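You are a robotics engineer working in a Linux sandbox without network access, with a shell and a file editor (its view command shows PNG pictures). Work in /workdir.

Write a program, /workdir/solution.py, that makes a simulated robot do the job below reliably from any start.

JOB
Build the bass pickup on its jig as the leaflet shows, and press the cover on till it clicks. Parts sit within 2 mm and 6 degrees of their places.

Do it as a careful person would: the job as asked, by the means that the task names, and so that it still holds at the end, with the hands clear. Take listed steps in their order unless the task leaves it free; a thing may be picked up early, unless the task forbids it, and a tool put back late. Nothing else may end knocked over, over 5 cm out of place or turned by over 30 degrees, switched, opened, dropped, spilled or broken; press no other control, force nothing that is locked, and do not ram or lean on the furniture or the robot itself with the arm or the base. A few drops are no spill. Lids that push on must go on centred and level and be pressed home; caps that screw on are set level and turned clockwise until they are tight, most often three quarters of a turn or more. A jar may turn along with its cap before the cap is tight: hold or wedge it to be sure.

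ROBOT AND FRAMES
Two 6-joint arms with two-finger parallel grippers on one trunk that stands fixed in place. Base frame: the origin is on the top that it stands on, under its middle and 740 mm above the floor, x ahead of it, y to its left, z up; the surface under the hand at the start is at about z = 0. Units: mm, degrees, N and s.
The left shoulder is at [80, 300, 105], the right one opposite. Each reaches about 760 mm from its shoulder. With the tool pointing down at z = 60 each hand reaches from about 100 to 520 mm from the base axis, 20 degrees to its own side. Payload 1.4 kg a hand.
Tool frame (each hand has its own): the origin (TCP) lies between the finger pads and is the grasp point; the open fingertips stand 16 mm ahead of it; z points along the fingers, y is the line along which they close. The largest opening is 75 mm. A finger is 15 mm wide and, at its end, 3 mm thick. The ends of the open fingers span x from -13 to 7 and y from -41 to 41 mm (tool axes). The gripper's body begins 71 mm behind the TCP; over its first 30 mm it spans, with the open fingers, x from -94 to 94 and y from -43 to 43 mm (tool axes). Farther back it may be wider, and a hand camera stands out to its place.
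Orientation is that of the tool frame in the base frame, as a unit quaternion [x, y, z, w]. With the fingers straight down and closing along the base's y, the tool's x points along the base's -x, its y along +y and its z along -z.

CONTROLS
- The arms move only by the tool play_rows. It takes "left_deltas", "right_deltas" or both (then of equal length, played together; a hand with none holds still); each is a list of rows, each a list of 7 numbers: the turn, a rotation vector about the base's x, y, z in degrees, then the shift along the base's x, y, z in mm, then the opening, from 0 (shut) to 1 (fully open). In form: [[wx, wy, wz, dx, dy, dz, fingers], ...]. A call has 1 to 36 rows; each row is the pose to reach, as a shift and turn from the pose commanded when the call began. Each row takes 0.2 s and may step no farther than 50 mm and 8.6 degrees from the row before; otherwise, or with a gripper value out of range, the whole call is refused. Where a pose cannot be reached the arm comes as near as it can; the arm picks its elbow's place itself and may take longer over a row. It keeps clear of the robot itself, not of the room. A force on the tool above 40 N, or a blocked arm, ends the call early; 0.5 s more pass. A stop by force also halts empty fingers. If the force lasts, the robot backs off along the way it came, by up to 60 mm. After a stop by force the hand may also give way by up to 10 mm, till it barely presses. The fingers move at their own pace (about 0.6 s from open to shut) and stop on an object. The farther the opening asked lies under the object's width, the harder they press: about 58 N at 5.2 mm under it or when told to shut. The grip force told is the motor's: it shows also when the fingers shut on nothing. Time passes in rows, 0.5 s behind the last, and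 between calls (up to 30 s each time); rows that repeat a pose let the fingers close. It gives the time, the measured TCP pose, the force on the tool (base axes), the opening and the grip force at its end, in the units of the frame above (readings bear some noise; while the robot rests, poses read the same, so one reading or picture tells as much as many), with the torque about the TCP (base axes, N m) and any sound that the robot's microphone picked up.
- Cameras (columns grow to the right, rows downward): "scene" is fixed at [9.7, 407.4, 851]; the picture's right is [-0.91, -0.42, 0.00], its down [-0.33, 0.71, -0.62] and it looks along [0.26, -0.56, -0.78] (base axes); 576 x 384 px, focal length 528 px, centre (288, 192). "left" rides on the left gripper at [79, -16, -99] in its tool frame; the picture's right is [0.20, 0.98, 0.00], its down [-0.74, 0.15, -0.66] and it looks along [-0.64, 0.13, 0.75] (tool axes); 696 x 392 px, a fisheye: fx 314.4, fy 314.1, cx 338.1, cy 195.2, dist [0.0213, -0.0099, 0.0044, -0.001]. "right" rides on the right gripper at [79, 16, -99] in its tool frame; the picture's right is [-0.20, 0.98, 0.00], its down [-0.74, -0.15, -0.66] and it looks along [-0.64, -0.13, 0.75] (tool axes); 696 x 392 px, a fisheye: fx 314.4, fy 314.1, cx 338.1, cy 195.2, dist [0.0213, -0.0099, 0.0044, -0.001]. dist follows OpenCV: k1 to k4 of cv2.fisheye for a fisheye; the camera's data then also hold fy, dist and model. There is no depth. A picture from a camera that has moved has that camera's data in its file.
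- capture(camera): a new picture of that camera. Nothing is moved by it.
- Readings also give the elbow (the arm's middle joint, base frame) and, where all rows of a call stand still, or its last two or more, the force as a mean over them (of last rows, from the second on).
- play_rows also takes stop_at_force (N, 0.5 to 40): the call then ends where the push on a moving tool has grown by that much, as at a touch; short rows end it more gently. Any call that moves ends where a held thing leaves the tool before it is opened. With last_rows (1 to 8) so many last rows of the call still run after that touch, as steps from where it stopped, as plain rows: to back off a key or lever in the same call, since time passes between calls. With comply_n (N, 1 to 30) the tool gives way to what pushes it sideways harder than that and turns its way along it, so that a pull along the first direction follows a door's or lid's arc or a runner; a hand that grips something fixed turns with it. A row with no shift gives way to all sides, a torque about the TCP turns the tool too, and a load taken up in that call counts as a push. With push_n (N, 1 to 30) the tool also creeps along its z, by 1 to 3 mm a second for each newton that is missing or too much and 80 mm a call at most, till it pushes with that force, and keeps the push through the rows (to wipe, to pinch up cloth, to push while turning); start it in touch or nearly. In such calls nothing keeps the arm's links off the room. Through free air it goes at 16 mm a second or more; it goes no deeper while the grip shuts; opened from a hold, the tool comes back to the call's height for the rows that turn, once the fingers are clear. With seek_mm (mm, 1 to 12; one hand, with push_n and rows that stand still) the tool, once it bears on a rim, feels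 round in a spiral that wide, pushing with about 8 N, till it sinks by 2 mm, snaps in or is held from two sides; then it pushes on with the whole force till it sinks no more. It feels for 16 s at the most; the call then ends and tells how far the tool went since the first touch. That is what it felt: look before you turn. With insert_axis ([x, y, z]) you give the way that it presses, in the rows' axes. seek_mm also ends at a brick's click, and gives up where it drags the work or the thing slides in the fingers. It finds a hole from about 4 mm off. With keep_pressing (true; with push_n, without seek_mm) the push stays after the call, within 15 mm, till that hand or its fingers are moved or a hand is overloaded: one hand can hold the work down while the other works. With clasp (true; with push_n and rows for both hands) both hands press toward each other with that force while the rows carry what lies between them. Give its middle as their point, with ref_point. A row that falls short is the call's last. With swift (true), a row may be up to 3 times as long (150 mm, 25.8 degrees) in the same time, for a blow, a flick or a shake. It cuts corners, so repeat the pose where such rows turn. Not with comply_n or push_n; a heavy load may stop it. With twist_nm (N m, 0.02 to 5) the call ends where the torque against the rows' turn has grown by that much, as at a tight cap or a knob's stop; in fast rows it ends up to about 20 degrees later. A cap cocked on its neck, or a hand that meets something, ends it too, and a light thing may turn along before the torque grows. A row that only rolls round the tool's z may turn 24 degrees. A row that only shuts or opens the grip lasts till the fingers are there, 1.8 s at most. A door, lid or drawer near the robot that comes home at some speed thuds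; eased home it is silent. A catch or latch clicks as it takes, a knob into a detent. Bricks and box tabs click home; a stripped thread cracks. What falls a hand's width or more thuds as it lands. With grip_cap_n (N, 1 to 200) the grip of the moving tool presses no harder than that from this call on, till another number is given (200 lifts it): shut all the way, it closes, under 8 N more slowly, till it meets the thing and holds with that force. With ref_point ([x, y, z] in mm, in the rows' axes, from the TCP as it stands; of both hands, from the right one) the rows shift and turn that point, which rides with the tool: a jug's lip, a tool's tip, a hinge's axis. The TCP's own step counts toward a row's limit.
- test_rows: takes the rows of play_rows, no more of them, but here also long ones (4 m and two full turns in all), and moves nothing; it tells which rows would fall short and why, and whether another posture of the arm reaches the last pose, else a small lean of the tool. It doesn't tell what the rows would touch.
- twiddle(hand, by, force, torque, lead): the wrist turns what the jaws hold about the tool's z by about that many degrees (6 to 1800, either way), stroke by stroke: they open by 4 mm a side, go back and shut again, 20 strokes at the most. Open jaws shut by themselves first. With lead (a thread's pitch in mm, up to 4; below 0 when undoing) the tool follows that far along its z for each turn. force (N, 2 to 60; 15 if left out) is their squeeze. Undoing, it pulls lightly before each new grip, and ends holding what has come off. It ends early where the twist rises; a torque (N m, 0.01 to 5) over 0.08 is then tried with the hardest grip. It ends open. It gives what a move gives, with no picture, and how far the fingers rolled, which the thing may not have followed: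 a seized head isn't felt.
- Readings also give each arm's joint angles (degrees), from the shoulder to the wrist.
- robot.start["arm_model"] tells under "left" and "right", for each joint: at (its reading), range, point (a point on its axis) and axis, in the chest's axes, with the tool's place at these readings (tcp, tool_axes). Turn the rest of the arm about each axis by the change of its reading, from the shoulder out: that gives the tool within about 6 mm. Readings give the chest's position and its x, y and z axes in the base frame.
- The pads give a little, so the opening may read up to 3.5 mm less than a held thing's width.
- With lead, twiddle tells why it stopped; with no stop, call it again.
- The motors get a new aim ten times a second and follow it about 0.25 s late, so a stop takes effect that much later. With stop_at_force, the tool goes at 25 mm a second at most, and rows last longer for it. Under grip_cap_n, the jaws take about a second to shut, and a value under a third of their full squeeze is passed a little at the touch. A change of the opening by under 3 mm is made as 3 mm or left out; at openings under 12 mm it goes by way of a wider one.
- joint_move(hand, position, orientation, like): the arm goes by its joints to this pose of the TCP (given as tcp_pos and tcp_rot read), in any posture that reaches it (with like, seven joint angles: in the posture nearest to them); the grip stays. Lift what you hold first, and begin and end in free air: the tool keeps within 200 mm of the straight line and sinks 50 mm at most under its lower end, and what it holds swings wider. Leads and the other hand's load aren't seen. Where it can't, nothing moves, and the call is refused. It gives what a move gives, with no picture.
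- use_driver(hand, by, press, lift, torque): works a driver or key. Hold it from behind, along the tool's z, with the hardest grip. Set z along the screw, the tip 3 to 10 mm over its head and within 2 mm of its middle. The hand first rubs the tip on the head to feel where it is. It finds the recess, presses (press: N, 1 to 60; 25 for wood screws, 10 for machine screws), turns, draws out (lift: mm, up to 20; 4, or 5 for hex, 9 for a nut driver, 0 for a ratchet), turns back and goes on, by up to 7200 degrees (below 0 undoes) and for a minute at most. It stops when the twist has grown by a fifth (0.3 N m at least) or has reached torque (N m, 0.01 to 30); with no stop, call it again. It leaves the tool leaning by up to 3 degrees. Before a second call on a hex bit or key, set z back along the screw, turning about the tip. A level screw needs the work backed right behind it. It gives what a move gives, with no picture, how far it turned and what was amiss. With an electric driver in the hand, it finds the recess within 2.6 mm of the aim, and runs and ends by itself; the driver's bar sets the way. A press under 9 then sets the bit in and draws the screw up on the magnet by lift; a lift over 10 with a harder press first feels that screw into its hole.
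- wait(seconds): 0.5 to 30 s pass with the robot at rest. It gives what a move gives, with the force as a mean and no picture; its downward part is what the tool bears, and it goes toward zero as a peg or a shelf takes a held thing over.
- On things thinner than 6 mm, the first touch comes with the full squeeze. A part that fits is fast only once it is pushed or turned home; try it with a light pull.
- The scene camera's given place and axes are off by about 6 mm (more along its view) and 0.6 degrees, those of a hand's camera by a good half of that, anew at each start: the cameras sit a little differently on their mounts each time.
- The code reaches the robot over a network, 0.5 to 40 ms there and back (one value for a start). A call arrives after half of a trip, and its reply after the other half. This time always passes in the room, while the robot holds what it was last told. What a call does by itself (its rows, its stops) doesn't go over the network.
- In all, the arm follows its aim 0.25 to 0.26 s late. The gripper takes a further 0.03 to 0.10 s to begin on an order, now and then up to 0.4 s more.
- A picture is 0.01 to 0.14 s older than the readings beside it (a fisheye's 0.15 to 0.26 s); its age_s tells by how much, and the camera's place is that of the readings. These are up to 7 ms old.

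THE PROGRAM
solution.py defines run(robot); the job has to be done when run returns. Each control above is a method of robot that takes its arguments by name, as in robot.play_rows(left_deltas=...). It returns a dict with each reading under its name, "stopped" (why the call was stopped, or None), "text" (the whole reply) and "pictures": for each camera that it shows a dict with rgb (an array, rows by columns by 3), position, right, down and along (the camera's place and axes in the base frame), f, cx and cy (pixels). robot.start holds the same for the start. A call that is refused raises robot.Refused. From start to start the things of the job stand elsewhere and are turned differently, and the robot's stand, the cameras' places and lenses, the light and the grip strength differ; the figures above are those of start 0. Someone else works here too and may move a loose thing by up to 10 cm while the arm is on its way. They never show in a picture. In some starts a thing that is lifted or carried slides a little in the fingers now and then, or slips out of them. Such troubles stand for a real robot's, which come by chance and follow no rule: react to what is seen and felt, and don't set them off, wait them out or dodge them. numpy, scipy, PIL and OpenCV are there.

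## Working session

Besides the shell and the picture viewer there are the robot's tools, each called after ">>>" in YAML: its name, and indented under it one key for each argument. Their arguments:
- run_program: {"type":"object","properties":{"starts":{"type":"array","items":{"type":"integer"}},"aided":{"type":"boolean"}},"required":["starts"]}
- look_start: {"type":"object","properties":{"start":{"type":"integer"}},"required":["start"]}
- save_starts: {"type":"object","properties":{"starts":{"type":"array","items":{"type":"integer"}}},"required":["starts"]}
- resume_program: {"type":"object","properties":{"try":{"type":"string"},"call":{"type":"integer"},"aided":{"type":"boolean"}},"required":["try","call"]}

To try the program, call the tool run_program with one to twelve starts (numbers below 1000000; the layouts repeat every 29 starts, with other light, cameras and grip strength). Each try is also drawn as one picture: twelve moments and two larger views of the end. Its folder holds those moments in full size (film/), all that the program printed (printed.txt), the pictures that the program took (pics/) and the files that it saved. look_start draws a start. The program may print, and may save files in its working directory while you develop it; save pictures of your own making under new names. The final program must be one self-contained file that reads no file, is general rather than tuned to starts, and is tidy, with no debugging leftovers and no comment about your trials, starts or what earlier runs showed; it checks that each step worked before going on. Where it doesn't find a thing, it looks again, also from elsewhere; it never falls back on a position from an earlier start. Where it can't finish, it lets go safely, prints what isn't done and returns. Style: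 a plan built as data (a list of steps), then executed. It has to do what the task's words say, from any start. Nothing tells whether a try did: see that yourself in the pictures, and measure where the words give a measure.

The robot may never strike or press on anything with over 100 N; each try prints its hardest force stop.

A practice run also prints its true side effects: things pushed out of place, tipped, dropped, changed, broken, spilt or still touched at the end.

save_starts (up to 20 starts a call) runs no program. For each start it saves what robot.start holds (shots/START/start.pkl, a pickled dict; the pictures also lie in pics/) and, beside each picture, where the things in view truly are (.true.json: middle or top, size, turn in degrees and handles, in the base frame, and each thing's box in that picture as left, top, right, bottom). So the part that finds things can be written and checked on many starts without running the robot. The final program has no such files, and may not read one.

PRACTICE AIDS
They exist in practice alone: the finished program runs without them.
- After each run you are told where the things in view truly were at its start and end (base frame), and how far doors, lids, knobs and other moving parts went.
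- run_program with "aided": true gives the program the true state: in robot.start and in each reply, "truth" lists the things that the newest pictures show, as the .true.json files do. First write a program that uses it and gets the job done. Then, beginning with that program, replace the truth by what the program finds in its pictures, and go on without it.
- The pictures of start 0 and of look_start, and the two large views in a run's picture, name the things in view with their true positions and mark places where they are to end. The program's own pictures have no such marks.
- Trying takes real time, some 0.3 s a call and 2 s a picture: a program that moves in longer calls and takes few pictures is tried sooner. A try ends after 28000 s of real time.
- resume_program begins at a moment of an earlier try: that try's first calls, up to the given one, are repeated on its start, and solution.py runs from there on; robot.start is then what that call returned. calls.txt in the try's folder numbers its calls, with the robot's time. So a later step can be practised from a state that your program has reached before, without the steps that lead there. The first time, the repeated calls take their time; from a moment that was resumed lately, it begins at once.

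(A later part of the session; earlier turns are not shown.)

View /workdir/tmp/a.png

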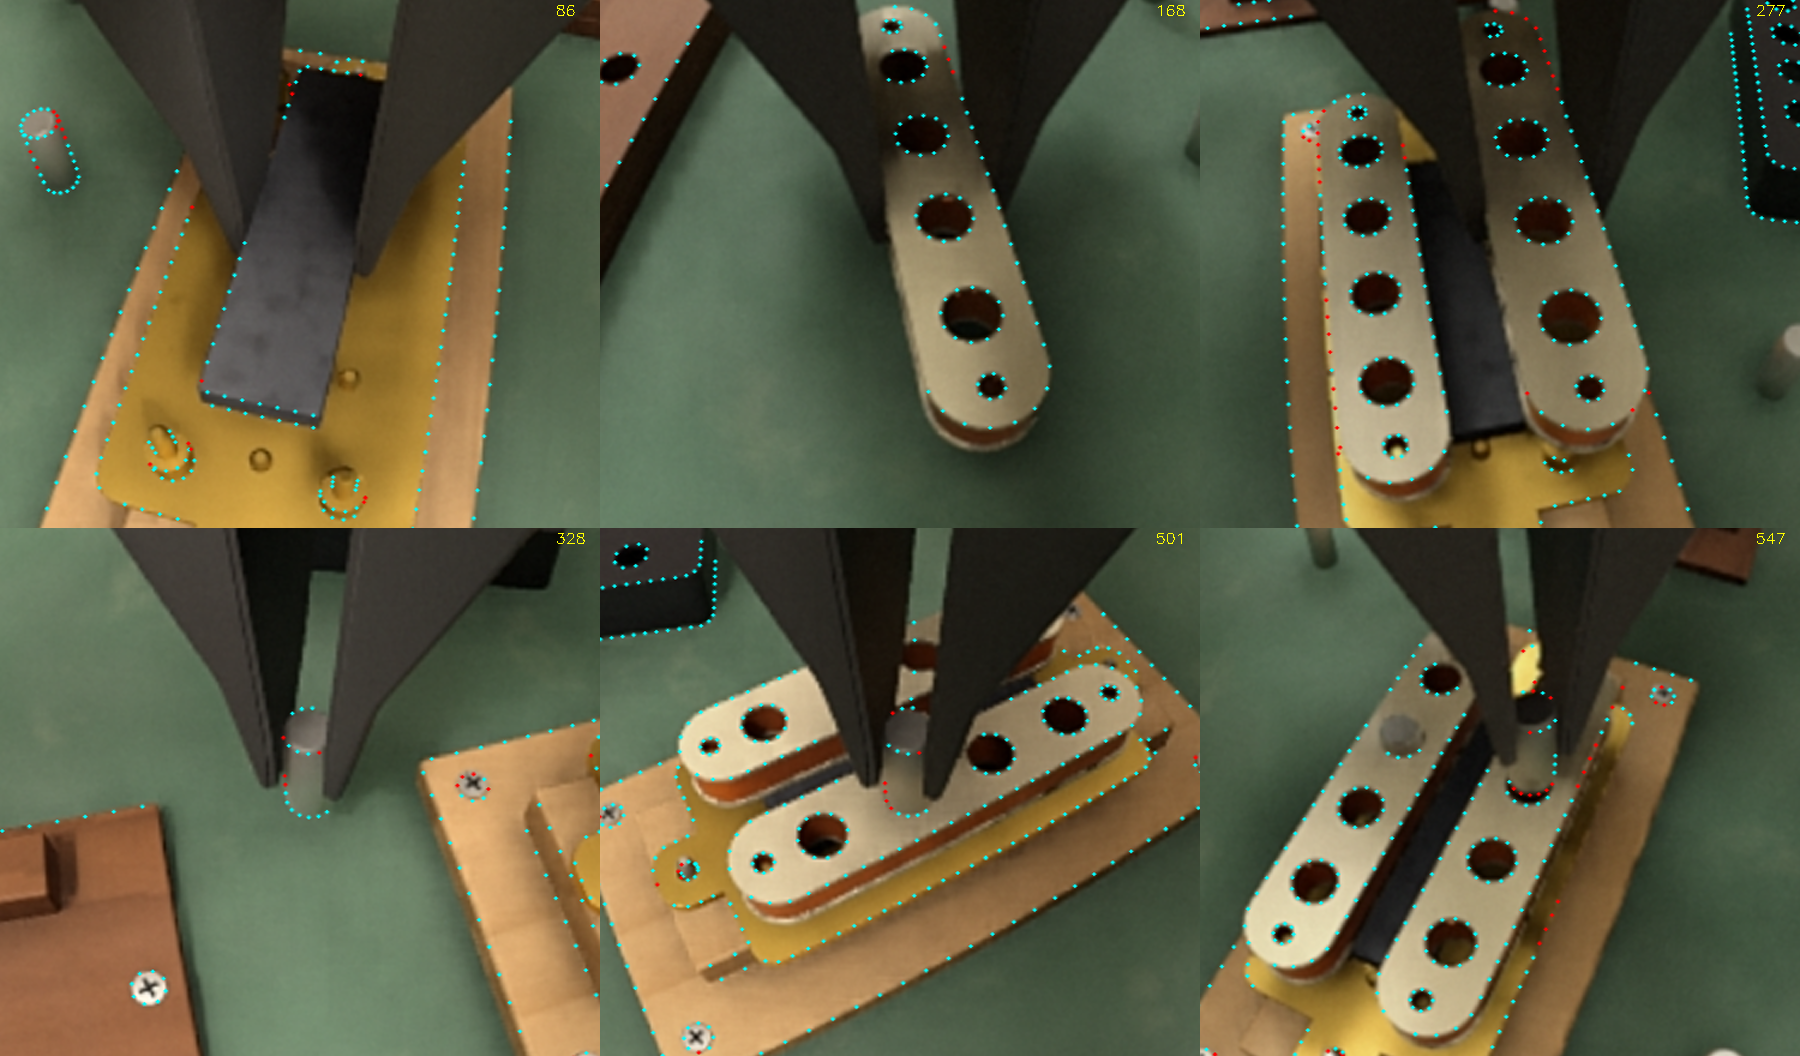

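```bash
cd /workdir; ls; ls src dev runs; wc -l src/*; cat build.sh; cat src/10_geometry.py src/20_shapes.py
```

```text
build.sh
dev
pics
runs
shots
solution.py
src
start0
tmp
dev:
__pycache__
ba.py
crop.py
ex.py
fing.py
geo.py
kin.py
lib.py
logs.py
models.py
mont.py
sh.py
shp.py
sub.py
viz.py
xp.py

runs:
002_start1
004_start3
005_start3
006_start3
006_start32
006_start61
007_start3
008_start3
009_start3
010_start32
011_start32

src:
10_geometry.py
20_shapes.py
30_pictures.py
40_filter.py
50_bench.py
60_hand.py
70_builder.py
  120 src/10_geometry.py
  199 src/20_shapes.py
  176 src/30_pictures.py
  181 src/40_filter.py
  254 src/50_bench.py
  102 src/60_hand.py
  122 src/70_builder.py
 1154 total
#!/bin/bash
# build.sh [experiment.py]: joins the sources into dev/lib.py and solution.py
cd /workdir; cat src/[0-9]*.py > dev/lib.py
if [ -n "$1" ]; then cat dev/lib.py "$1" > solution.py; else cp dev/lib.py solution.py; fi
"""Builds the bass pickup on its jig: base plate, bar, two coils, eight poles, cover.

The hand cameras find the parts by colour and fit their outlines to the edges in the pictures. One Kalman filter
holds the parts' poses together with the errors of both arms, so that every picture also calibrates the arm that
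took it. Lengths are in mm, poses are 4 x 4 matrices, and a twist is a rotation vector (radians) and a shift.
"""
import itertools
from dataclasses import dataclass

import cv2
import numpy as np
from scipy.linalg import block_diag
from scipy.spatial import ConvexHull
from scipy.spatial.transform import Rotation

DEG = np.pi / 180
UP = np.array([0., 0., 1.])


# ---------------------------------------------------------------- geometry

def rot(v):
    return cv2.Rodrigues(np.asarray(v, float).reshape(3))[0]


def rotvec(T):
    return Rotation.from_matrix(T[:3, :3]).as_rotvec()


def pose(R=np.eye(3), p=(0, 0, 0)):
    T = np.eye(4)
    T[:3, :3], T[:3, 3] = R, p
    return T


def flat(x=0., y=0., z=0., yaw=0.):
    """A level pose; yaw in degrees."""
    return pose(rot(UP * yaw * DEG), (x, y, z))


def inv(T):
    return pose(T[:3, :3].T, -T[:3, :3].T @ T[:3, 3])


def apply(T, P):
    return np.asarray(P, float) @ T[:3, :3].T + T[:3, 3]


def step_of(twist):
    return pose(rot(twist[:3]), twist[3:6])


def twist_of(T):
    return np.r_[rotvec(T), T[:3, 3]]


def adjoint(T):
    """Carries a twist from T's frame to the frame that T is given in."""
    R = T[:3, :3]
    return np.block([[R, np.zeros((3, 3))], [np.cross(T[:3, 3], R.T).T, R]])


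def unit(v):
    v = np.asarray(v, float)
    return v / (np.linalg.norm(v, axis=-1, keepdims=True) + 1e-12)


def raised(T, height):
    return flat(z=height) @ T


def heading(T):
    return np.arctan2(T[1, 0], T[0, 0]) / DEG


def tilt(T):
    return np.arccos(np.clip(T[2, 2], -1, 1)) / DEG


def spread(turn, shift):
    """Covariance of a twist from standard deviations in degrees and mm, each one number or three."""
    return np.diag(np.r_[np.ones(3) * turn * DEG, np.ones(3) * shift] ** 2)


DOWN = pose(np.diag([-1., 1., -1.]))


# ---------------------------------------------------------------- convex solids: rows of plane normals and offsets

def prism(lx, ly, r, z0, z1, centre=(0, 0)):
    a = np.arange(16) * np.pi / 8 if r else np.arange(4) * np.pi / 2
    n = np.c_[np.cos(a), np.sin(a), 0 * a]
    d = np.abs(n[:, :2]) @ [lx / 2 - r, ly / 2 - r] + r + n[:, :2] @ centre
    return np.vstack([np.c_[n, d], [0, 0, 1, z1], [0, 0, -1, -z0]])


def hull(corners):
    planes = np.unique(ConvexHull(corners).equations.round(3), axis=0)
    return planes * [1, 1, 1, -1]


def moved(solids, T):
    normals = [s[:, :3] @ T[:3, :3].T for s in solids]
    return [np.c_[n, s[:, 3] + n @ T[:3, 3]] for n, s in zip(normals, solids)]


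def gap(points, solids):
    """Roughly the least distance from the points to the solids; below zero inside."""
    return min((points @ s[:, :3].T - s[:, 3]).max(1).min() for s in solids)


def hidden(points, eye, solids, grow=0.):
    """Which points lie behind one of the solids, each grown by a margin."""
    hit = np.zeros(len(points), bool)
    for s in solids:
        room = s[:, 3:] + grow - s[:, :3] @ points.T
        rate = s[:, :3] @ (eye - points).T
        t = room / np.where(np.abs(rate) < 1e-9, 1e-9, rate)
        hit |= np.where(rate < 0, t, 0).max(0) < np.where(rate >= 0, t, 1).min(0)
    return hit


# ---------------------------------------------------------------- shapes: origin under the middle, x along the length

ANY, LIGHT, DARK, WARM, YELLOW = range(5)    # what is known of an edge: its inside is lighter, darker, redder, yellower
CORNERS = [(i, j) for i in (-1, 1) for j in (-1, 1)]


def rounded(lx, ly, r, n, centre=(0, 0)):
    """Points and normals round a rectangle with round corners; n counts them per long side, short side and corner."""
    points, normals = [], []
    for k, signs in enumerate(((1, 1), (-1, 1), (-1, -1), (1, -1))):
        c = np.array([lx / 2 - r, ly / 2 - r]) * signs
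        for a in (k + (np.arange(n[2]) + .5) / max(n[2], 1)) * np.pi / 2:
            normals.append([np.cos(a), np.sin(a)])
            points.append(c + r * np.array(normals[-1]))
        out = np.array([np.cos((k + 1) * np.pi / 2), np.sin((k + 1) * np.pi / 2)])
        end = c * ((-1, 1) if k % 2 == 0 else (1, -1))
        for t in (np.arange(n[k % 2]) + .5) / max(n[k % 2], 1):
            points.append(c + t * (end - c) + r * out)
            normals.append(out)
    return np.array(points) + centre, np.array(normals)


class Shape:
    """The edges that a thing shows, the solids that it fills and some points of its plain surface."""

    def __init__(self, size=(0, 0, 0)):
        self.size = np.array(size, float)
        self.edges = np.zeros((0, 12))    # point, direction, outward direction, kind, facing, weight
        self.flanks = np.zeros((0, 6))    # of upright cylinders: x, y, z, radius, kind, weight
        self.solids, self.skin = [], np.zeros((0, 3))

    def add(self, points, along, out, kind, facing=0, weight=1.):
        """Facing is 1 for edges that count only on the camera's side of the thing, -1 only on the far side."""
        rest = [np.broadcast_to(v, points.shape) for v in (along, out, (kind, facing, weight))]
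        self.edges = np.vstack([self.edges, np.hstack([points, *rest])])

    def level(self, points, normals, z, kind, facing=0, weight=1.):
        out = np.c_[normals, np.zeros(len(points))]
        self.add(np.c_[points, np.full(len(points), z)], np.cross(UP, out), out, kind, facing, weight)

    def block(self, lx, ly, r, z0, z1, n, near, far, foot=None, centre=(0, 0), keep=None):
        points, normals = rounded(lx, ly, r, n, centre)
        if keep:
            points, normals = points[keep(*points.T)], normals[keep(*points.T)]
        for z, kind, facing, weight in ((z1, near, 1, 1), (z1, far, -1, 1), (z0, foot, 1, .5)):
            if kind is not None:
                self.level(points, normals, z, kind, facing, weight)
        self.solids.append(prism(lx, ly, r, z0, z1, centre))

    def ring(self, x, y, z, r, kind, n=3, weight=1.):
        self.level(*rounded(2 * r, 2 * r, r, (0, 0, n), (x, y)), z, kind, 0, weight)

    def flank(self, x, y, r, z0, z1, kind, n, weight=1.):
        rows = [(x, y, z, r, kind, weight) for z in z0 + (np.arange(n) + .5) / n * (z1 - z0)]
        self.flanks = np.vstack([self.flanks, rows])

    def pin(self, x, y, r, z0, z1):
        self.flank(x, y, r, z0, z1, ANY, 3, .5)
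        self.solids.append(prism(2 * r, 2 * r, r, z0, z1, (x, y)))

    def paint(self, xs, ys, z):
        self.skin = np.vstack([self.skin, list(itertools.product(xs, ys, [z]))])

    def outline(self, eye):
        """The rows of edges as seen from the eye, and which of them count from there."""
        side = np.sum(unit(eye - self.edges[:, :3]) * self.edges[:, 6:9], 1)
        facing = self.edges[:, 10]
        counts = np.where(facing > 0, side > .12, facing * side >= 0)
        f = np.repeat(self.flanks, 2, 0)
        d = eye[:2] - f[:, :2]
        far = np.linalg.norm(d, axis=1)
        a = np.arctan2(d[:, 1], d[:, 0]) + (-1) ** np.arange(len(f)) * np.arccos(np.minimum(f[:, 3] / far, 1))
        out = np.c_[np.cos(a), np.sin(a), 0 * a]
        sides = np.c_[f[:, :3] + out * f[:, 3:4], 0 * out + UP, out, f[:, 4], 0 * a, f[:, 5]]
        return np.vstack([self.edges, sides]), np.r_[counts, far > 5 * f[:, 3]]


def jig_shape(lx=160, ly=80, h=9, pad_x=127.6, pad_y=41.7, top=19.6, screw_x=71, screw_y=31):
    s = Shape((lx, ly, top))
    s.block(lx, ly, 0, 0, h, (28, 14, 0), LIGHT, WARM)
    s.block(pad_x, pad_y, 0, h, top, (22, 8, 0), LIGHT, None, DARK)
    for i, j in CORNERS:
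        s.ring(i * screw_x, j * screw_y, h, 3.3, ANY, 2, .5)
    for i in (-1, 1):
        s.pin(i * 56.5, 0, 1.9, top, 25)
    s.paint(np.linspace(-60, 60, 7), (-32, 32), h)
    s.paint(np.linspace(-45, 45, 5), (-10, 10), top)
    return s


def rack_shape(lx=150, ly=64, h=16):
    s = Shape((lx, ly, h))
    s.block(lx, ly, 0, 0, h, (24, 10, 0), LIGHT, WARM)
    for x, y in itertools.product((-51, -17, 17, 51), (-18, 18)):
        s.ring(x, y, h, 5.35, DARK, 2)
    s.paint((-68, -34, 0, 34, 68), (-22, -9, 9, 22), h)
    return s


def stand_shape(lx=124.5, ly=100, h=5, block_x=-27.5, block_lx=35, block_ly=75, top=17):
    s = Shape((lx, ly, h))
    s.block(lx, ly, 0, 0, h, (20, 16, 0), LIGHT, WARM)
    s.block(block_lx, block_ly, 0, h, top, (6, 12, 0), LIGHT, None, DARK, (block_x, 0))
    s.solids.append(prism(12, 50, 0, h, 15, (47.5, 0)))
    for i in (-1, 1):
        s.ring(23, i * 43, h, 3.3, ANY, 2)
    s.paint((-54, 0, 15, 30), (-30, -10, 10, 30), h)
    s.paint((-36, -20), (-25, 0, 25), top)
    return s


def plate_shape(lx=102, ly=55.4, r=5.2, h=2.5, ears=128, ear_y=16, hole_x=56.5, post_x=41, post_y=15, seat=9.2):
    s = Shape((ears, ly, h))
    s.block(lx, ly, r, 0, h, (26, 14, 3), LIGHT, YELLOW, keep=lambda x, y: abs(y) > 10)
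    s.block(ears, ear_y, 6, 0, h, (40, 1, 3), LIGHT, YELLOW, keep=lambda x, y: abs(x) > 53)
    for i in (-1, 1):
        s.ring(i * hole_x, 0, h, 2.2, DARK, 2)
    for i, j in CORNERS:
        s.block(7.5, 7.5, 3.75, h, seat, (0, 0, 3), LIGHT, None, DARK, (i * post_x, j * post_y))
        s.flank(i * post_x, j * post_y, 3.75, h, seat, DARK, 2, .5)
        s.pin(i * post_x, j * post_y, 1.9, seat, 18)
    s.paint(np.linspace(-30, 30, 5), (-22, -5, 5, 22), h)
    s.paint((-48, 48), (-22, -6, 6, 22), h)
    return s


def bar_shape(lx=70, ly=19, h=6.2):
    s = Shape((lx, ly, h))
    s.block(lx, ly, 0, 0, h, (22, 7, 0), LIGHT, ANY, DARK)
    s.paint(np.linspace(-30, 30, 7), (-5, 0, 5), h)
    return s


def coil_shape(lx=95, ly=19.1, h=12.1, inner=9.5, outer=28.5, r=4.9, end=41, end_r=2.1):
    s = Shape((lx, ly, h))
    s.block(lx, ly, ly / 2, 0, h, (20, 0, 4), LIGHT, LIGHT)
    for i in (-1, 1):
        s.ring(i * inner, 0, h, r, DARK)
        s.ring(i * outer, 0, h, r, DARK)
        s.ring(i * end, 0, h, end_r, DARK, 2)
    s.paint((-36, -19, 0, 19, 36), (-4, 0, 4), h)
    return s


def pole_shape(r=4.75, h=22):
    s = Shape((2 * r, 2 * r, h))
    s.block(2 * r, 2 * r, r, 0, h, (0, 0, 4), LIGHT, ANY, ANY)
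    s.flank(0, 0, r, 0, h, ANY, 7, .7)
    s.paint((-1.5, 1.5), (-1.5, 1.5), h)
    return s


def cover_shape(lx=102, ly=55.4, r=5.5, h=22, inner=9.5, outer=28.5, row=15, hole=5.4):
    s = Shape((lx, ly, h))
    s.block(lx, ly, r, 0, h, (24, 12, 3), LIGHT, DARK, DARK)
    for x, y in itertools.product((-outer, -inner, inner, outer), (-row, row)):
        s.ring(x, y, h, hole, ANY, 2, .7)
    s.paint((-43, -19, 0, 19, 43), (-22, -4, 4, 22), h)
    return s


def fingers_shape(width):
    """The outline of the open fingers as their camera sees it, in the tool frame."""
    s = Shape()
    for side in (-1, 1):
        for a, b, out, n in (((-8.2, 0, 13.5), (-57, 2.5, -45), (0, -1, 0), 14),
                             ((7, 0, 16), (-8.2, 0, 13.5), (0, -1, 1), 4),
                             ((7.4, 2.9, 16), (7.6, 7.7, -11.9), (0, 1, 0), 8),
                             ((7.6, 7.7, -11.9), (7.8, 23.5, -50), (0, 1, 0), 12)):
            a, b = (np.add(p, (0, width / 2, 0)) * (1, side, 1) for p in (a, b))
            s.add(np.linspace(a, b, n + 4)[2:-2], unit(b - a), unit(out) * (1, side, 1), DARK)
    return s


FINGER_SECTIONS = ((16, -7, 3), (-12, -31, 7.7), (-50, -60, 23.5), (-72, -60, 23.5))    # z, back x, thickness
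FINGER = [np.array([(x, y, z) for z, back, thick in pair for x in (back, 7.6) for y in (0, thick)], float)
          for pair in itertools.pairwise(FINGER_SECTIONS)]
PALM = np.array(list(itertools.product((-60, 15), (-62, 62), (-105, -68))), float)
CAMERA = np.array(list(itertools.product((60, 100), (-38, 38), (-135, -80))), float)
FINGER_SOLIDS, PALM_SOLID, CAMERA_SOLID = [hull(c) for c in FINGER], hull(PALM), hull(CAMERA)


def hand_solids(width):
    """Fingers and palm in the tool frame."""
    return [s for side in (-1, 1)
            for s in moved(FINGER_SOLIDS, pose(np.diag([1., side, 1.]), (0, side * width / 2, 0)))] + [PALM_SOLID]


def hand_points(width):
    """Points all over the fingers, the palm and the camera in the tool frame."""
    def filled(corners, *counts):
        grid = corners.reshape(2, 2, 2, 3)
        for axis, n in enumerate(counts):
            grid = np.linspace(grid.take(0, axis), grid.take(1, axis), n, axis=axis)
        return grid.reshape(-1, 3)
    finger = np.vstack([filled(c, n, 6, 2) for c, n in zip(FINGER, (8, 5, 2))]) + (0, width / 2, 0)
    return np.vstack([finger, finger * (1, -1, 1), filled(PALM, 4, 6, 2), filled(CAMERA, 3, 4, 3)])
```

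```bash
cd /workdir; cat src/30_pictures.py src/40_filter.py
```

```text
# ---------------------------------------------------------------- pictures

MAT, PINE, WALNUT, BRASS, CREAM, BLACK, SLATE, STEEL, OTHER = range(9)
CUES = np.array([(0, 0, 0), (.33, .33, .33), (-.33, -.33, -.33), (1, -1, 0), (0, .68, -1)])    # for each kind of edge


class View:
    """A picture of a hand camera, in linear light and scaled so that the green mat has the colour (1, 1, 1)."""

    def __init__(self, picture):
        light = (np.asarray(picture["rgb"], np.float32) / 255) ** 2
        r, g, b = cv2.split(cv2.blur(light, (5, 5)))
        green = (g > 1.2 * r) & (g > 1.1 * b) & (g > .02)
        light /= np.median(light[green], 0) if green.mean() > .01 else np.float32([.13, .19, .12])
        self.light = light
        self.size = np.array(light.shape[1::-1])
        self.focal = np.array([picture["f"], picture["fy"]])
        self.centre = np.array([picture["cx"], picture["cy"]]) - .5
        self.dist = np.array(picture["dist"])
        axes = np.transpose([picture["right"], picture["down"], picture["along"]])
        self.given = pose(Rotation.from_matrix(axes).as_matrix(), picture["position"])
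        self.slopes = {}
        r, g, b = cv2.split(np.log(cv2.GaussianBlur(light, (0, 0), .8) + .02))
        red, blue = r - g, b - g
        self.colours = np.select(
            [(red < .17) & (np.abs(blue) < .25) & (g > -1.8), (red > .5) & (blue < -.8), red > 1.6,
             (red > 1.08) & (blue < -.15), (red > .7) & (blue < -.15), (g < -1.15) & (blue > .05),
             (blue > red - .08) & (blue > .25), (g > .3) & (red > .4) & (blue < red - .38), red < .7],
            [MAT, BRASS, OTHER, WALNUT, PINE, BLACK, SLATE, CREAM, STEEL], OTHER).astype(np.uint8)

    def bend(self, angle):
        s, k = angle * angle, self.dist
        return 1 + s * (k[0] + s * (k[1] + s * (k[2] + s * k[3])))

    def pixels(self, points):
        """Pixels of points that are given in the camera's frame."""
        r = np.hypot(points[..., 0], points[..., 1]) + 1e-9
        angle = np.minimum(np.arctan2(r, points[..., 2]), 1.5)
        return points[..., :2] * (angle * self.bend(angle) / r)[..., None] * self.focal + self.centre

    def rays(self, uv):
        m = (np.asarray(uv, float) - self.centre) / self.focal
        angle = r = np.linalg.norm(m, axis=-1, keepdims=True) + 1e-9
        for _ in range(4):
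            angle = r / self.bend(angle)
        return np.concatenate([m / r * np.sin(angle), np.cos(angle)], -1)

    def inside(self, uv):
        in_lens = np.linalg.norm((uv - self.centre) / self.focal, axis=-1) < 1.06
        return in_lens & (uv > 5).all(-1) & (uv < self.size - 6).all(-1)

    def colour_at(self, uv):
        u, v = np.clip(uv.round(), 0, self.size - 1).astype(int).T
        return self.colours[v, u]

    def slope(self, blur):
        """Gradients of brightness and of redness."""
        if blur not in self.slopes:
            rgb = self.light + .03
            both = np.dstack([30 * np.log(rgb.mean(2)), 39 * np.log(rgb[..., 0] / rgb[..., 1])])
            both = cv2.GaussianBlur(both, (0, 0), blur) * np.float32(np.hypot(blur, .9) * .31)
            self.slopes[blur] = np.dstack([cv2.Sobel(both, -1, 1, 0), cv2.Sobel(both, -1, 0, 1)])
        return self.slopes[blur]

    def edges_near(self, uv, normals, kinds, reach):
        """The offset along each normal to the best edge within reach, and that edge's strength."""
        s = np.arange(-int(2 * reach) - 5, int(2 * reach) + 6) / 2
        profile = 0
        for aside in (-.7, .7):
            at = (uv + aside * normals[:, ::-1] * (1, -1))[:, None] + s[:, None] * normals[:, None]
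            profile = profile + cv2.remap(self.light, at.astype(np.float32), None, cv2.INTER_CUBIC) / 2
        x = np.arange(-4, 5) / 2
        kernel = x * np.exp(-x * x)
        windows = np.lib.stride_tricks.sliding_window_view(profile, 9, axis=1)
        rise = windows @ (kernel / (kernel @ x))
        level = np.maximum(windows.mean((2, 3)), 0) + .03
        response = np.where(kinds[:, None] == ANY, np.sqrt((rise ** 2).mean(2)), -np.sum(rise * CUES[kinds, None], 2))
        before, at, after, s = response[:, :-2], response[:, 1:-1], response[:, 2:], s[5:-5]
        strength = np.where((at >= before) & (at > after), 50 * np.maximum(at, 0) / np.sqrt(level[:, 1:-1]), 0)
        best = np.arange(len(uv)), np.argmax(np.sqrt(strength) * np.exp(-.7 * (s / reach) ** 2), 1)
        bow = np.minimum(before[best] - 2 * at[best] + after[best], -1e-6)
        return s[best[1]] + np.clip((before[best] - after[best]) / bow / 4, -.5, .5), strength[best]


class Fit:
    """A shape at a pose C in the camera's frame, to be drawn onto the edges in the picture."""

    def __init__(self, view, shape, C, blockers=()):
        self.view, self.shape, self.blockers = view, shape, blockers
        self.share, self.information = 0., np.zeros((6, 6))
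        self.set(C)

    def in_sight(self, points, sink=.15):
        eye = inv(self.C)[:3, 3]
        seen = self.view.inside(self.view.pixels(apply(self.C, points)))
        seen[seen] = ~hidden(points[seen], eye, self.shape.solids, -sink)
        ahead = apply(self.C, points[seen] + 3 * unit(eye - points[seen]))
        seen[seen] = ~hidden(ahead, np.zeros(3), self.blockers, .8)
        return seen

    def set(self, C):
        self.C = C
        rows, counts = self.shape.outline(inv(C)[:3, 3])
        rows = rows[counts]
        seen = self.in_sight(rows[:, :3])
        self.exposed = seen.sum() / max(len(rows), 1)
        self.points, self.along, self.out = np.split(rows[seen, :9], 3, axis=1)
        self.kinds, self.weights = rows[seen, 9].astype(int), rows[seen, 11]

    def image(self):
        """Pixels of the edge points, their outward normals, and how a twist of the shape moves them along these."""
        def pixels(shift):
            return self.view.pixels(apply(self.C, self.points + .05 * shift))
        uv = pixels(0)
        normals = unit(pixels(self.along) - uv)[:, ::-1] * (1, -1)
        normals *= np.where(np.sum(normals * (pixels(self.out) - uv), 1) < 0, -1, 1)[:, None]
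        g = np.stack([np.sum((pixels(axis) - uv) * normals, 1) / .05 for axis in np.eye(3)], 1)
        return uv, normals, np.c_[np.cross(self.points, g), g]

    def search(self, cov):
        """Looks through the poses that the covariance allows, from coarse to fine."""
        dice = np.random.default_rng(0)
        while len(self.points) >= 8:
            _, normals, J = self.image()
            doubt = np.sqrt(np.mean(np.sum(J @ cov * J, 1)))
            if doubt < 1.3:
                return
            twists = dice.standard_normal((int(np.clip(150 * doubt, 300, 1500)), 6)) @ np.linalg.cholesky(cov).T * 1.3
            twists[0] = 0
            some = np.linspace(0, len(J) - 1, min(90, len(J))).astype(int)
            points = self.points[some] @ Rotation.from_rotvec(twists[:, :3]).as_matrix().transpose(0, 2, 1)
            uv = self.view.pixels(apply(self.C, points + twists[:, None, 3:]).astype(np.float32))
            g = cv2.remap(self.view.slope(1.2 if doubt < 3 else 2 if doubt < 7 else 3.5),
                          uv.astype(np.float32), None, cv2.INTER_LINEAR)
            nu, nv = normals[some].T
            light, warm = g[..., 0] * nu + g[..., 2] * nv, g[..., 1] * nu + g[..., 3] * nv
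            match = np.choose(self.kinds[some] % YELLOW, [light ** 2 + warm ** 2, np.minimum(light, 0) ** 2,
                                                          np.maximum(light, 0) ** 2, 2 * np.minimum(warm, 0) ** 2])
            score = match / ((g * g).sum(2) + 100) @ self.weights[some]
            self.set(self.C @ step_of(twists[score.argmax()]))
            cov = cov / 4

    def refine(self, expected, cov, reaches=(3, 2, 1.5, 1.5)):
        """Weighs the edges against the expected pose. A seventh unknown is how far bright areas bleed."""
        prior = np.linalg.inv(block_diag(cov, .25 ** 2))
        for reach in reaches:
            if len(self.points) < 8:
                return
            uv, normals, J = self.image()
            J = np.c_[J, np.take([0, 1, -1, 1, 0], self.kinds)]
            offset, strength = self.view.edges_near(uv, normals, self.kinds, reach)
            so_far, x = np.r_[twist_of(inv(expected) @ self.C), 0], np.zeros(7)
            for _ in range(5):
                misfit = offset - J @ x
                w = self.weights * strength ** 2 / (strength ** 2 + 9) / (1 + (misfit / (.3 * reach)) ** 2) / .45 ** 2
                H = J.T * w @ J
                x = np.linalg.solve(H + prior, J.T @ (w * offset) - prior @ so_far)
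            self.C = self.C @ step_of(x)
        self.good = (np.abs(misfit) < .8) & (strength > 1.5)
        self.share = self.weights @ self.good / self.weights.sum()
        self.information = H[:6, :6] - np.outer(H[:6, 6], H[:6, 6]) / (H[6, 6] + prior[6, 6])

    def run(self, cov):
        expected = self.C
        self.search(cov)
        self.refine(expected, cov)
        return self

    def coloured(self, colours):
        """The share of the plain surface in sight that has one of these colours; one half if none is in sight."""
        skin = self.shape.skin[self.in_sight(self.shape.skin)]
        if not len(skin):
            return .5
        return np.isin(self.view.colour_at(self.view.pixels(apply(self.C, skin))), colours).mean()


# ---------------------------------------------------------------- what is known, and how well

class Filter:
    """One Gaussian over the errors of all its members. A member has a slot in it and takes corrections by shift()."""

    def __init__(self):
        self.cov, self.members = np.zeros((0, 0)), []

    def join(self, member, cov):
        member.slot = np.arange(len(cov)) + len(self.cov)
        self.cov = block_diag(self.cov, cov)
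        self.members.append(member)

    def leave(self, member):
        self.members.remove(member)
        self.cov = np.delete(np.delete(self.cov, member.slot, 0), member.slot, 1)
        for other in self.members:
            other.slot = other.slot - len(member.slot) * (other.slot[0] > member.slot[0])

    def select(self, slot):
        return np.eye(len(self.cov))[slot]

    def of(self, G):
        return G @ self.cov @ G.T

    def change(self, slot, G, noise):
        """The errors in the slot become G times all errors, plus noise."""
        self.cov[slot] = G @ self.cov
        self.cov[:, slot] = self.cov @ G.T
        self.cov[np.ix_(slot, slot)] += noise

    def loosen(self, slot, noise):
        self.change(slot, self.select(slot), noise)

    def learn(self, G, cov, outcome, information):
        """G times the errors had this covariance; a measurement with this information has put it at the outcome."""
        cross = self.cov @ G.T
        correction = cross @ np.linalg.solve(cov, outcome)
        self.cov -= cross @ information @ np.linalg.solve(np.eye(len(cov)) + cov @ information, cross.T)
        self.cov = (self.cov + self.cov.T) / 2
        for member in self.members:
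            member.shift(correction[member.slot])

    def measure(self, G, value, noise):
        cov = self.of(G)
        self.learn(G, cov, cov @ np.linalg.solve(cov + noise, value), np.linalg.inv(noise))


class Chain:
    """The six joints of an arm as the robot describes them; angles in radians."""
    JOINTS = [0, 1, 3, 4, 5, 6]

    def __init__(self, start, side):
        model = start["arm_model"][side]
        chest = pose(np.transpose(start["chest axes"]), start["chest position"])
        self.at, self.limits = (np.array(model[key])[self.JOINTS] * DEG for key in ("at", "range"))
        self.points = apply(chest, np.array(model["point"])[self.JOINTS])
        self.axes = unit(np.array(model["axis"])[self.JOINTS] @ chest[:3, :3].T)
        self.tool = chest @ pose(Rotation.from_matrix(np.transpose(model["tool_axes"])).as_matrix(), model["tcp"])
        self.foot = self.points[0] * (1, 1, 0)

    def forward(self, q):
        """The tool's pose, the joints' twists as columns, and the joints' places."""
        R, t, axes, points = np.eye(3), np.zeros(3), [], []
        for axis, point, angle in zip(self.axes, self.points, q - self.at):
            axes.append(R @ axis)
            points.append(R @ point + t)
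            R = R @ rot(axis * angle)
            t = points[-1] - R @ point
        return pose(R, t) @ self.tool, np.c_[axes, np.cross(points, axes)].T, np.array(points)

    def bearing(self, point):
        return np.arctan2(*(point - self.foot)[1::-1]) / DEG

    def solve(self, T, guess=None):
        """Joint angles for a pose, and the least room to a limit in degrees: below zero if it is out of reach."""
        q = guess
        if q is None:
            q, swing = self.at.copy(), self.bearing(T[:3, 3]) - self.bearing(self.tool[:3, 3])
            q[0] += swing * DEG * np.sign(self.axes[0, 2])
            roll = heading(T @ inv(self.tool)) - swing
            q[5] += ((roll + 180) % 360 - 180) * DEG * np.sign(self.axes[5, 2])
        scale = np.array([200, 200, 200, 1, 1, 1])
        for _ in range(25):
            now, twists, _ = self.forward(q)
            back = inv(now)
            error = twist_of(back @ T) * scale
            if np.linalg.norm(error) < .02:
                return q, min((q - self.limits[:, 0]).min(), (self.limits[:, 1] - q).min()) / DEG
            J = scale[:, None] * (adjoint(back) @ twists)
            change = np.linalg.solve(J.T @ J + 10 * np.eye(6), J.T @ error)
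            q = q + change * min(1, .4 / np.abs(change).max())
        return q, -90.


class ArmModel:
    """Where an arm's tool and camera truly are, given its readings."""
    STAND, ZERO, SAG, PLAY, HERE, MOUNT = (slice(6 * i, 6 * i + 6) for i in range(6))

    def __init__(self, start, side, known):
        self.side, self.known, self.chain = side, known, Chain(start, side)
        self.errors = np.zeros(36)
        self.errors[self.SAG] = np.array([0, .06, .05, .6, .6, 0]) * DEG    # per N m
        self.errors[self.PLAY] = np.array([.1, .02, .02, .03, .06, .03]) * DEG
        self.unexplained = spread(.1, .35)
        known.join(self, block_diag(spread(.7, 9), np.diag((np.array([1, 1, 1, 2.5, 2.5, 2]) * DEG) ** 2),
                                    np.diag((np.array([.01, .06, .15, .3, .5, .01]) * DEG) ** 2),
                                    np.eye(6) * (.025 * DEG) ** 2, self.unexplained, spread(.45, 3.5)))
        self.q, self.slack, self.read, self.mounts = None, np.zeros(6), None, []
        self.note(start)

    def shift(self, correction):
        self.errors += correction

    def note(self, reply):
        """Takes in the readings of a reply."""
        self.width = reply[self.side + "_grip_width"]
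        self.force = np.array(reply[self.side + "_ft_force"])
        read = pose(Rotation.from_quat(reply[self.side + "_tcp_rot"]).as_matrix(), reply[self.side + "_tcp_pos"])
        if self.read is not None and np.allclose(read, self.read):
            return
        q = self.chain.solve(read, np.array(reply[self.side + "_joint angles"])[Chain.JOINTS] * DEG)[0]
        if self.read is not None:
            self.slack = np.clip(self.slack + (q - self.q) / np.maximum(self.errors[self.PLAY], .03 * DEG), -1, 1)
            kept = np.exp(-.02 - np.linalg.norm(twist_of(inv(self.read) @ read) * (200, 200, 200, 1, 1, 1)) / 100)
            slot = self.slot[self.HERE]
            self.errors[self.HERE] *= kept
            self.known.change(slot, kept * self.known.select(slot), (1 - kept ** 2) * self.unexplained)
        self.read, self.q = read, q

    def torques(self, q):
        """Gravity's torque on each joint, from rough masses at the elbow, the wrist and the hand."""
        tool, twists, points = self.chain.forward(q)
        total = np.zeros(6)
        for at, kg, joints in ((points[2], .9, 2), (points[3], .7, 3), (points[4], .4, 4),
                               (apply(tool, -100 * UP), .8, 6)):
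            total[:joints] += (np.r_[np.cross(at, -UP), -UP] @ twists)[:joints] * kg * .00981
        return total

    def correction(self, q, slack):
        """What turns the read pose at these joint angles into the true one."""
        e, foot = self.errors, pose(p=self.chain.foot)
        bent = q + e[self.ZERO] + e[self.SAG] * self.torques(q) - e[self.PLAY] * slack
        return foot @ step_of(e[self.STAND]) @ inv(foot) @ self.chain.forward(bent)[0] @ inv(self.chain.forward(q)[0])

    @property
    def tool(self):
        return self.correction(self.q, self.slack) @ self.read @ step_of(self.errors[self.HERE])

    @property
    def mount(self):
        nominal = self.mounts[0] @ step_of(np.mean([twist_of(inv(self.mounts[0]) @ m) for m in self.mounts], 0))
        return nominal @ step_of(self.errors[self.MOUNT])

    @property
    def camera(self):
        return self.tool @ self.mount

    def reading_for(self, T, guess=None):
        """The reading, its joint angles and their room to the limits when the tool truly is at T."""
        T = T @ inv(step_of(self.errors[self.HERE]))
        read = inv(self.correction(self.q, 0)) @ T
        for _ in range(3):
            guess, room = self.chain.solve(read, guess)
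            if room == -90:
                break
            read = inv(self.correction(guess, self.slack)) @ T
        return read, guess, room

    def tool_errors(self):
        """The tool's twist in its own frame as a linear function of the filter's errors."""
        into = adjoint(inv(self.tool))
        joints = into @ self.chain.forward(self.q)[1]
        G = np.hstack([into @ adjoint(pose(p=self.chain.foot)), joints, joints * self.torques(self.q),
                       -joints * self.slack, np.eye(6), np.zeros((6, 6))])
        return G @ self.known.select(self.slot)

    def mount_errors(self):
        return self.known.select(self.slot[self.MOUNT])
```

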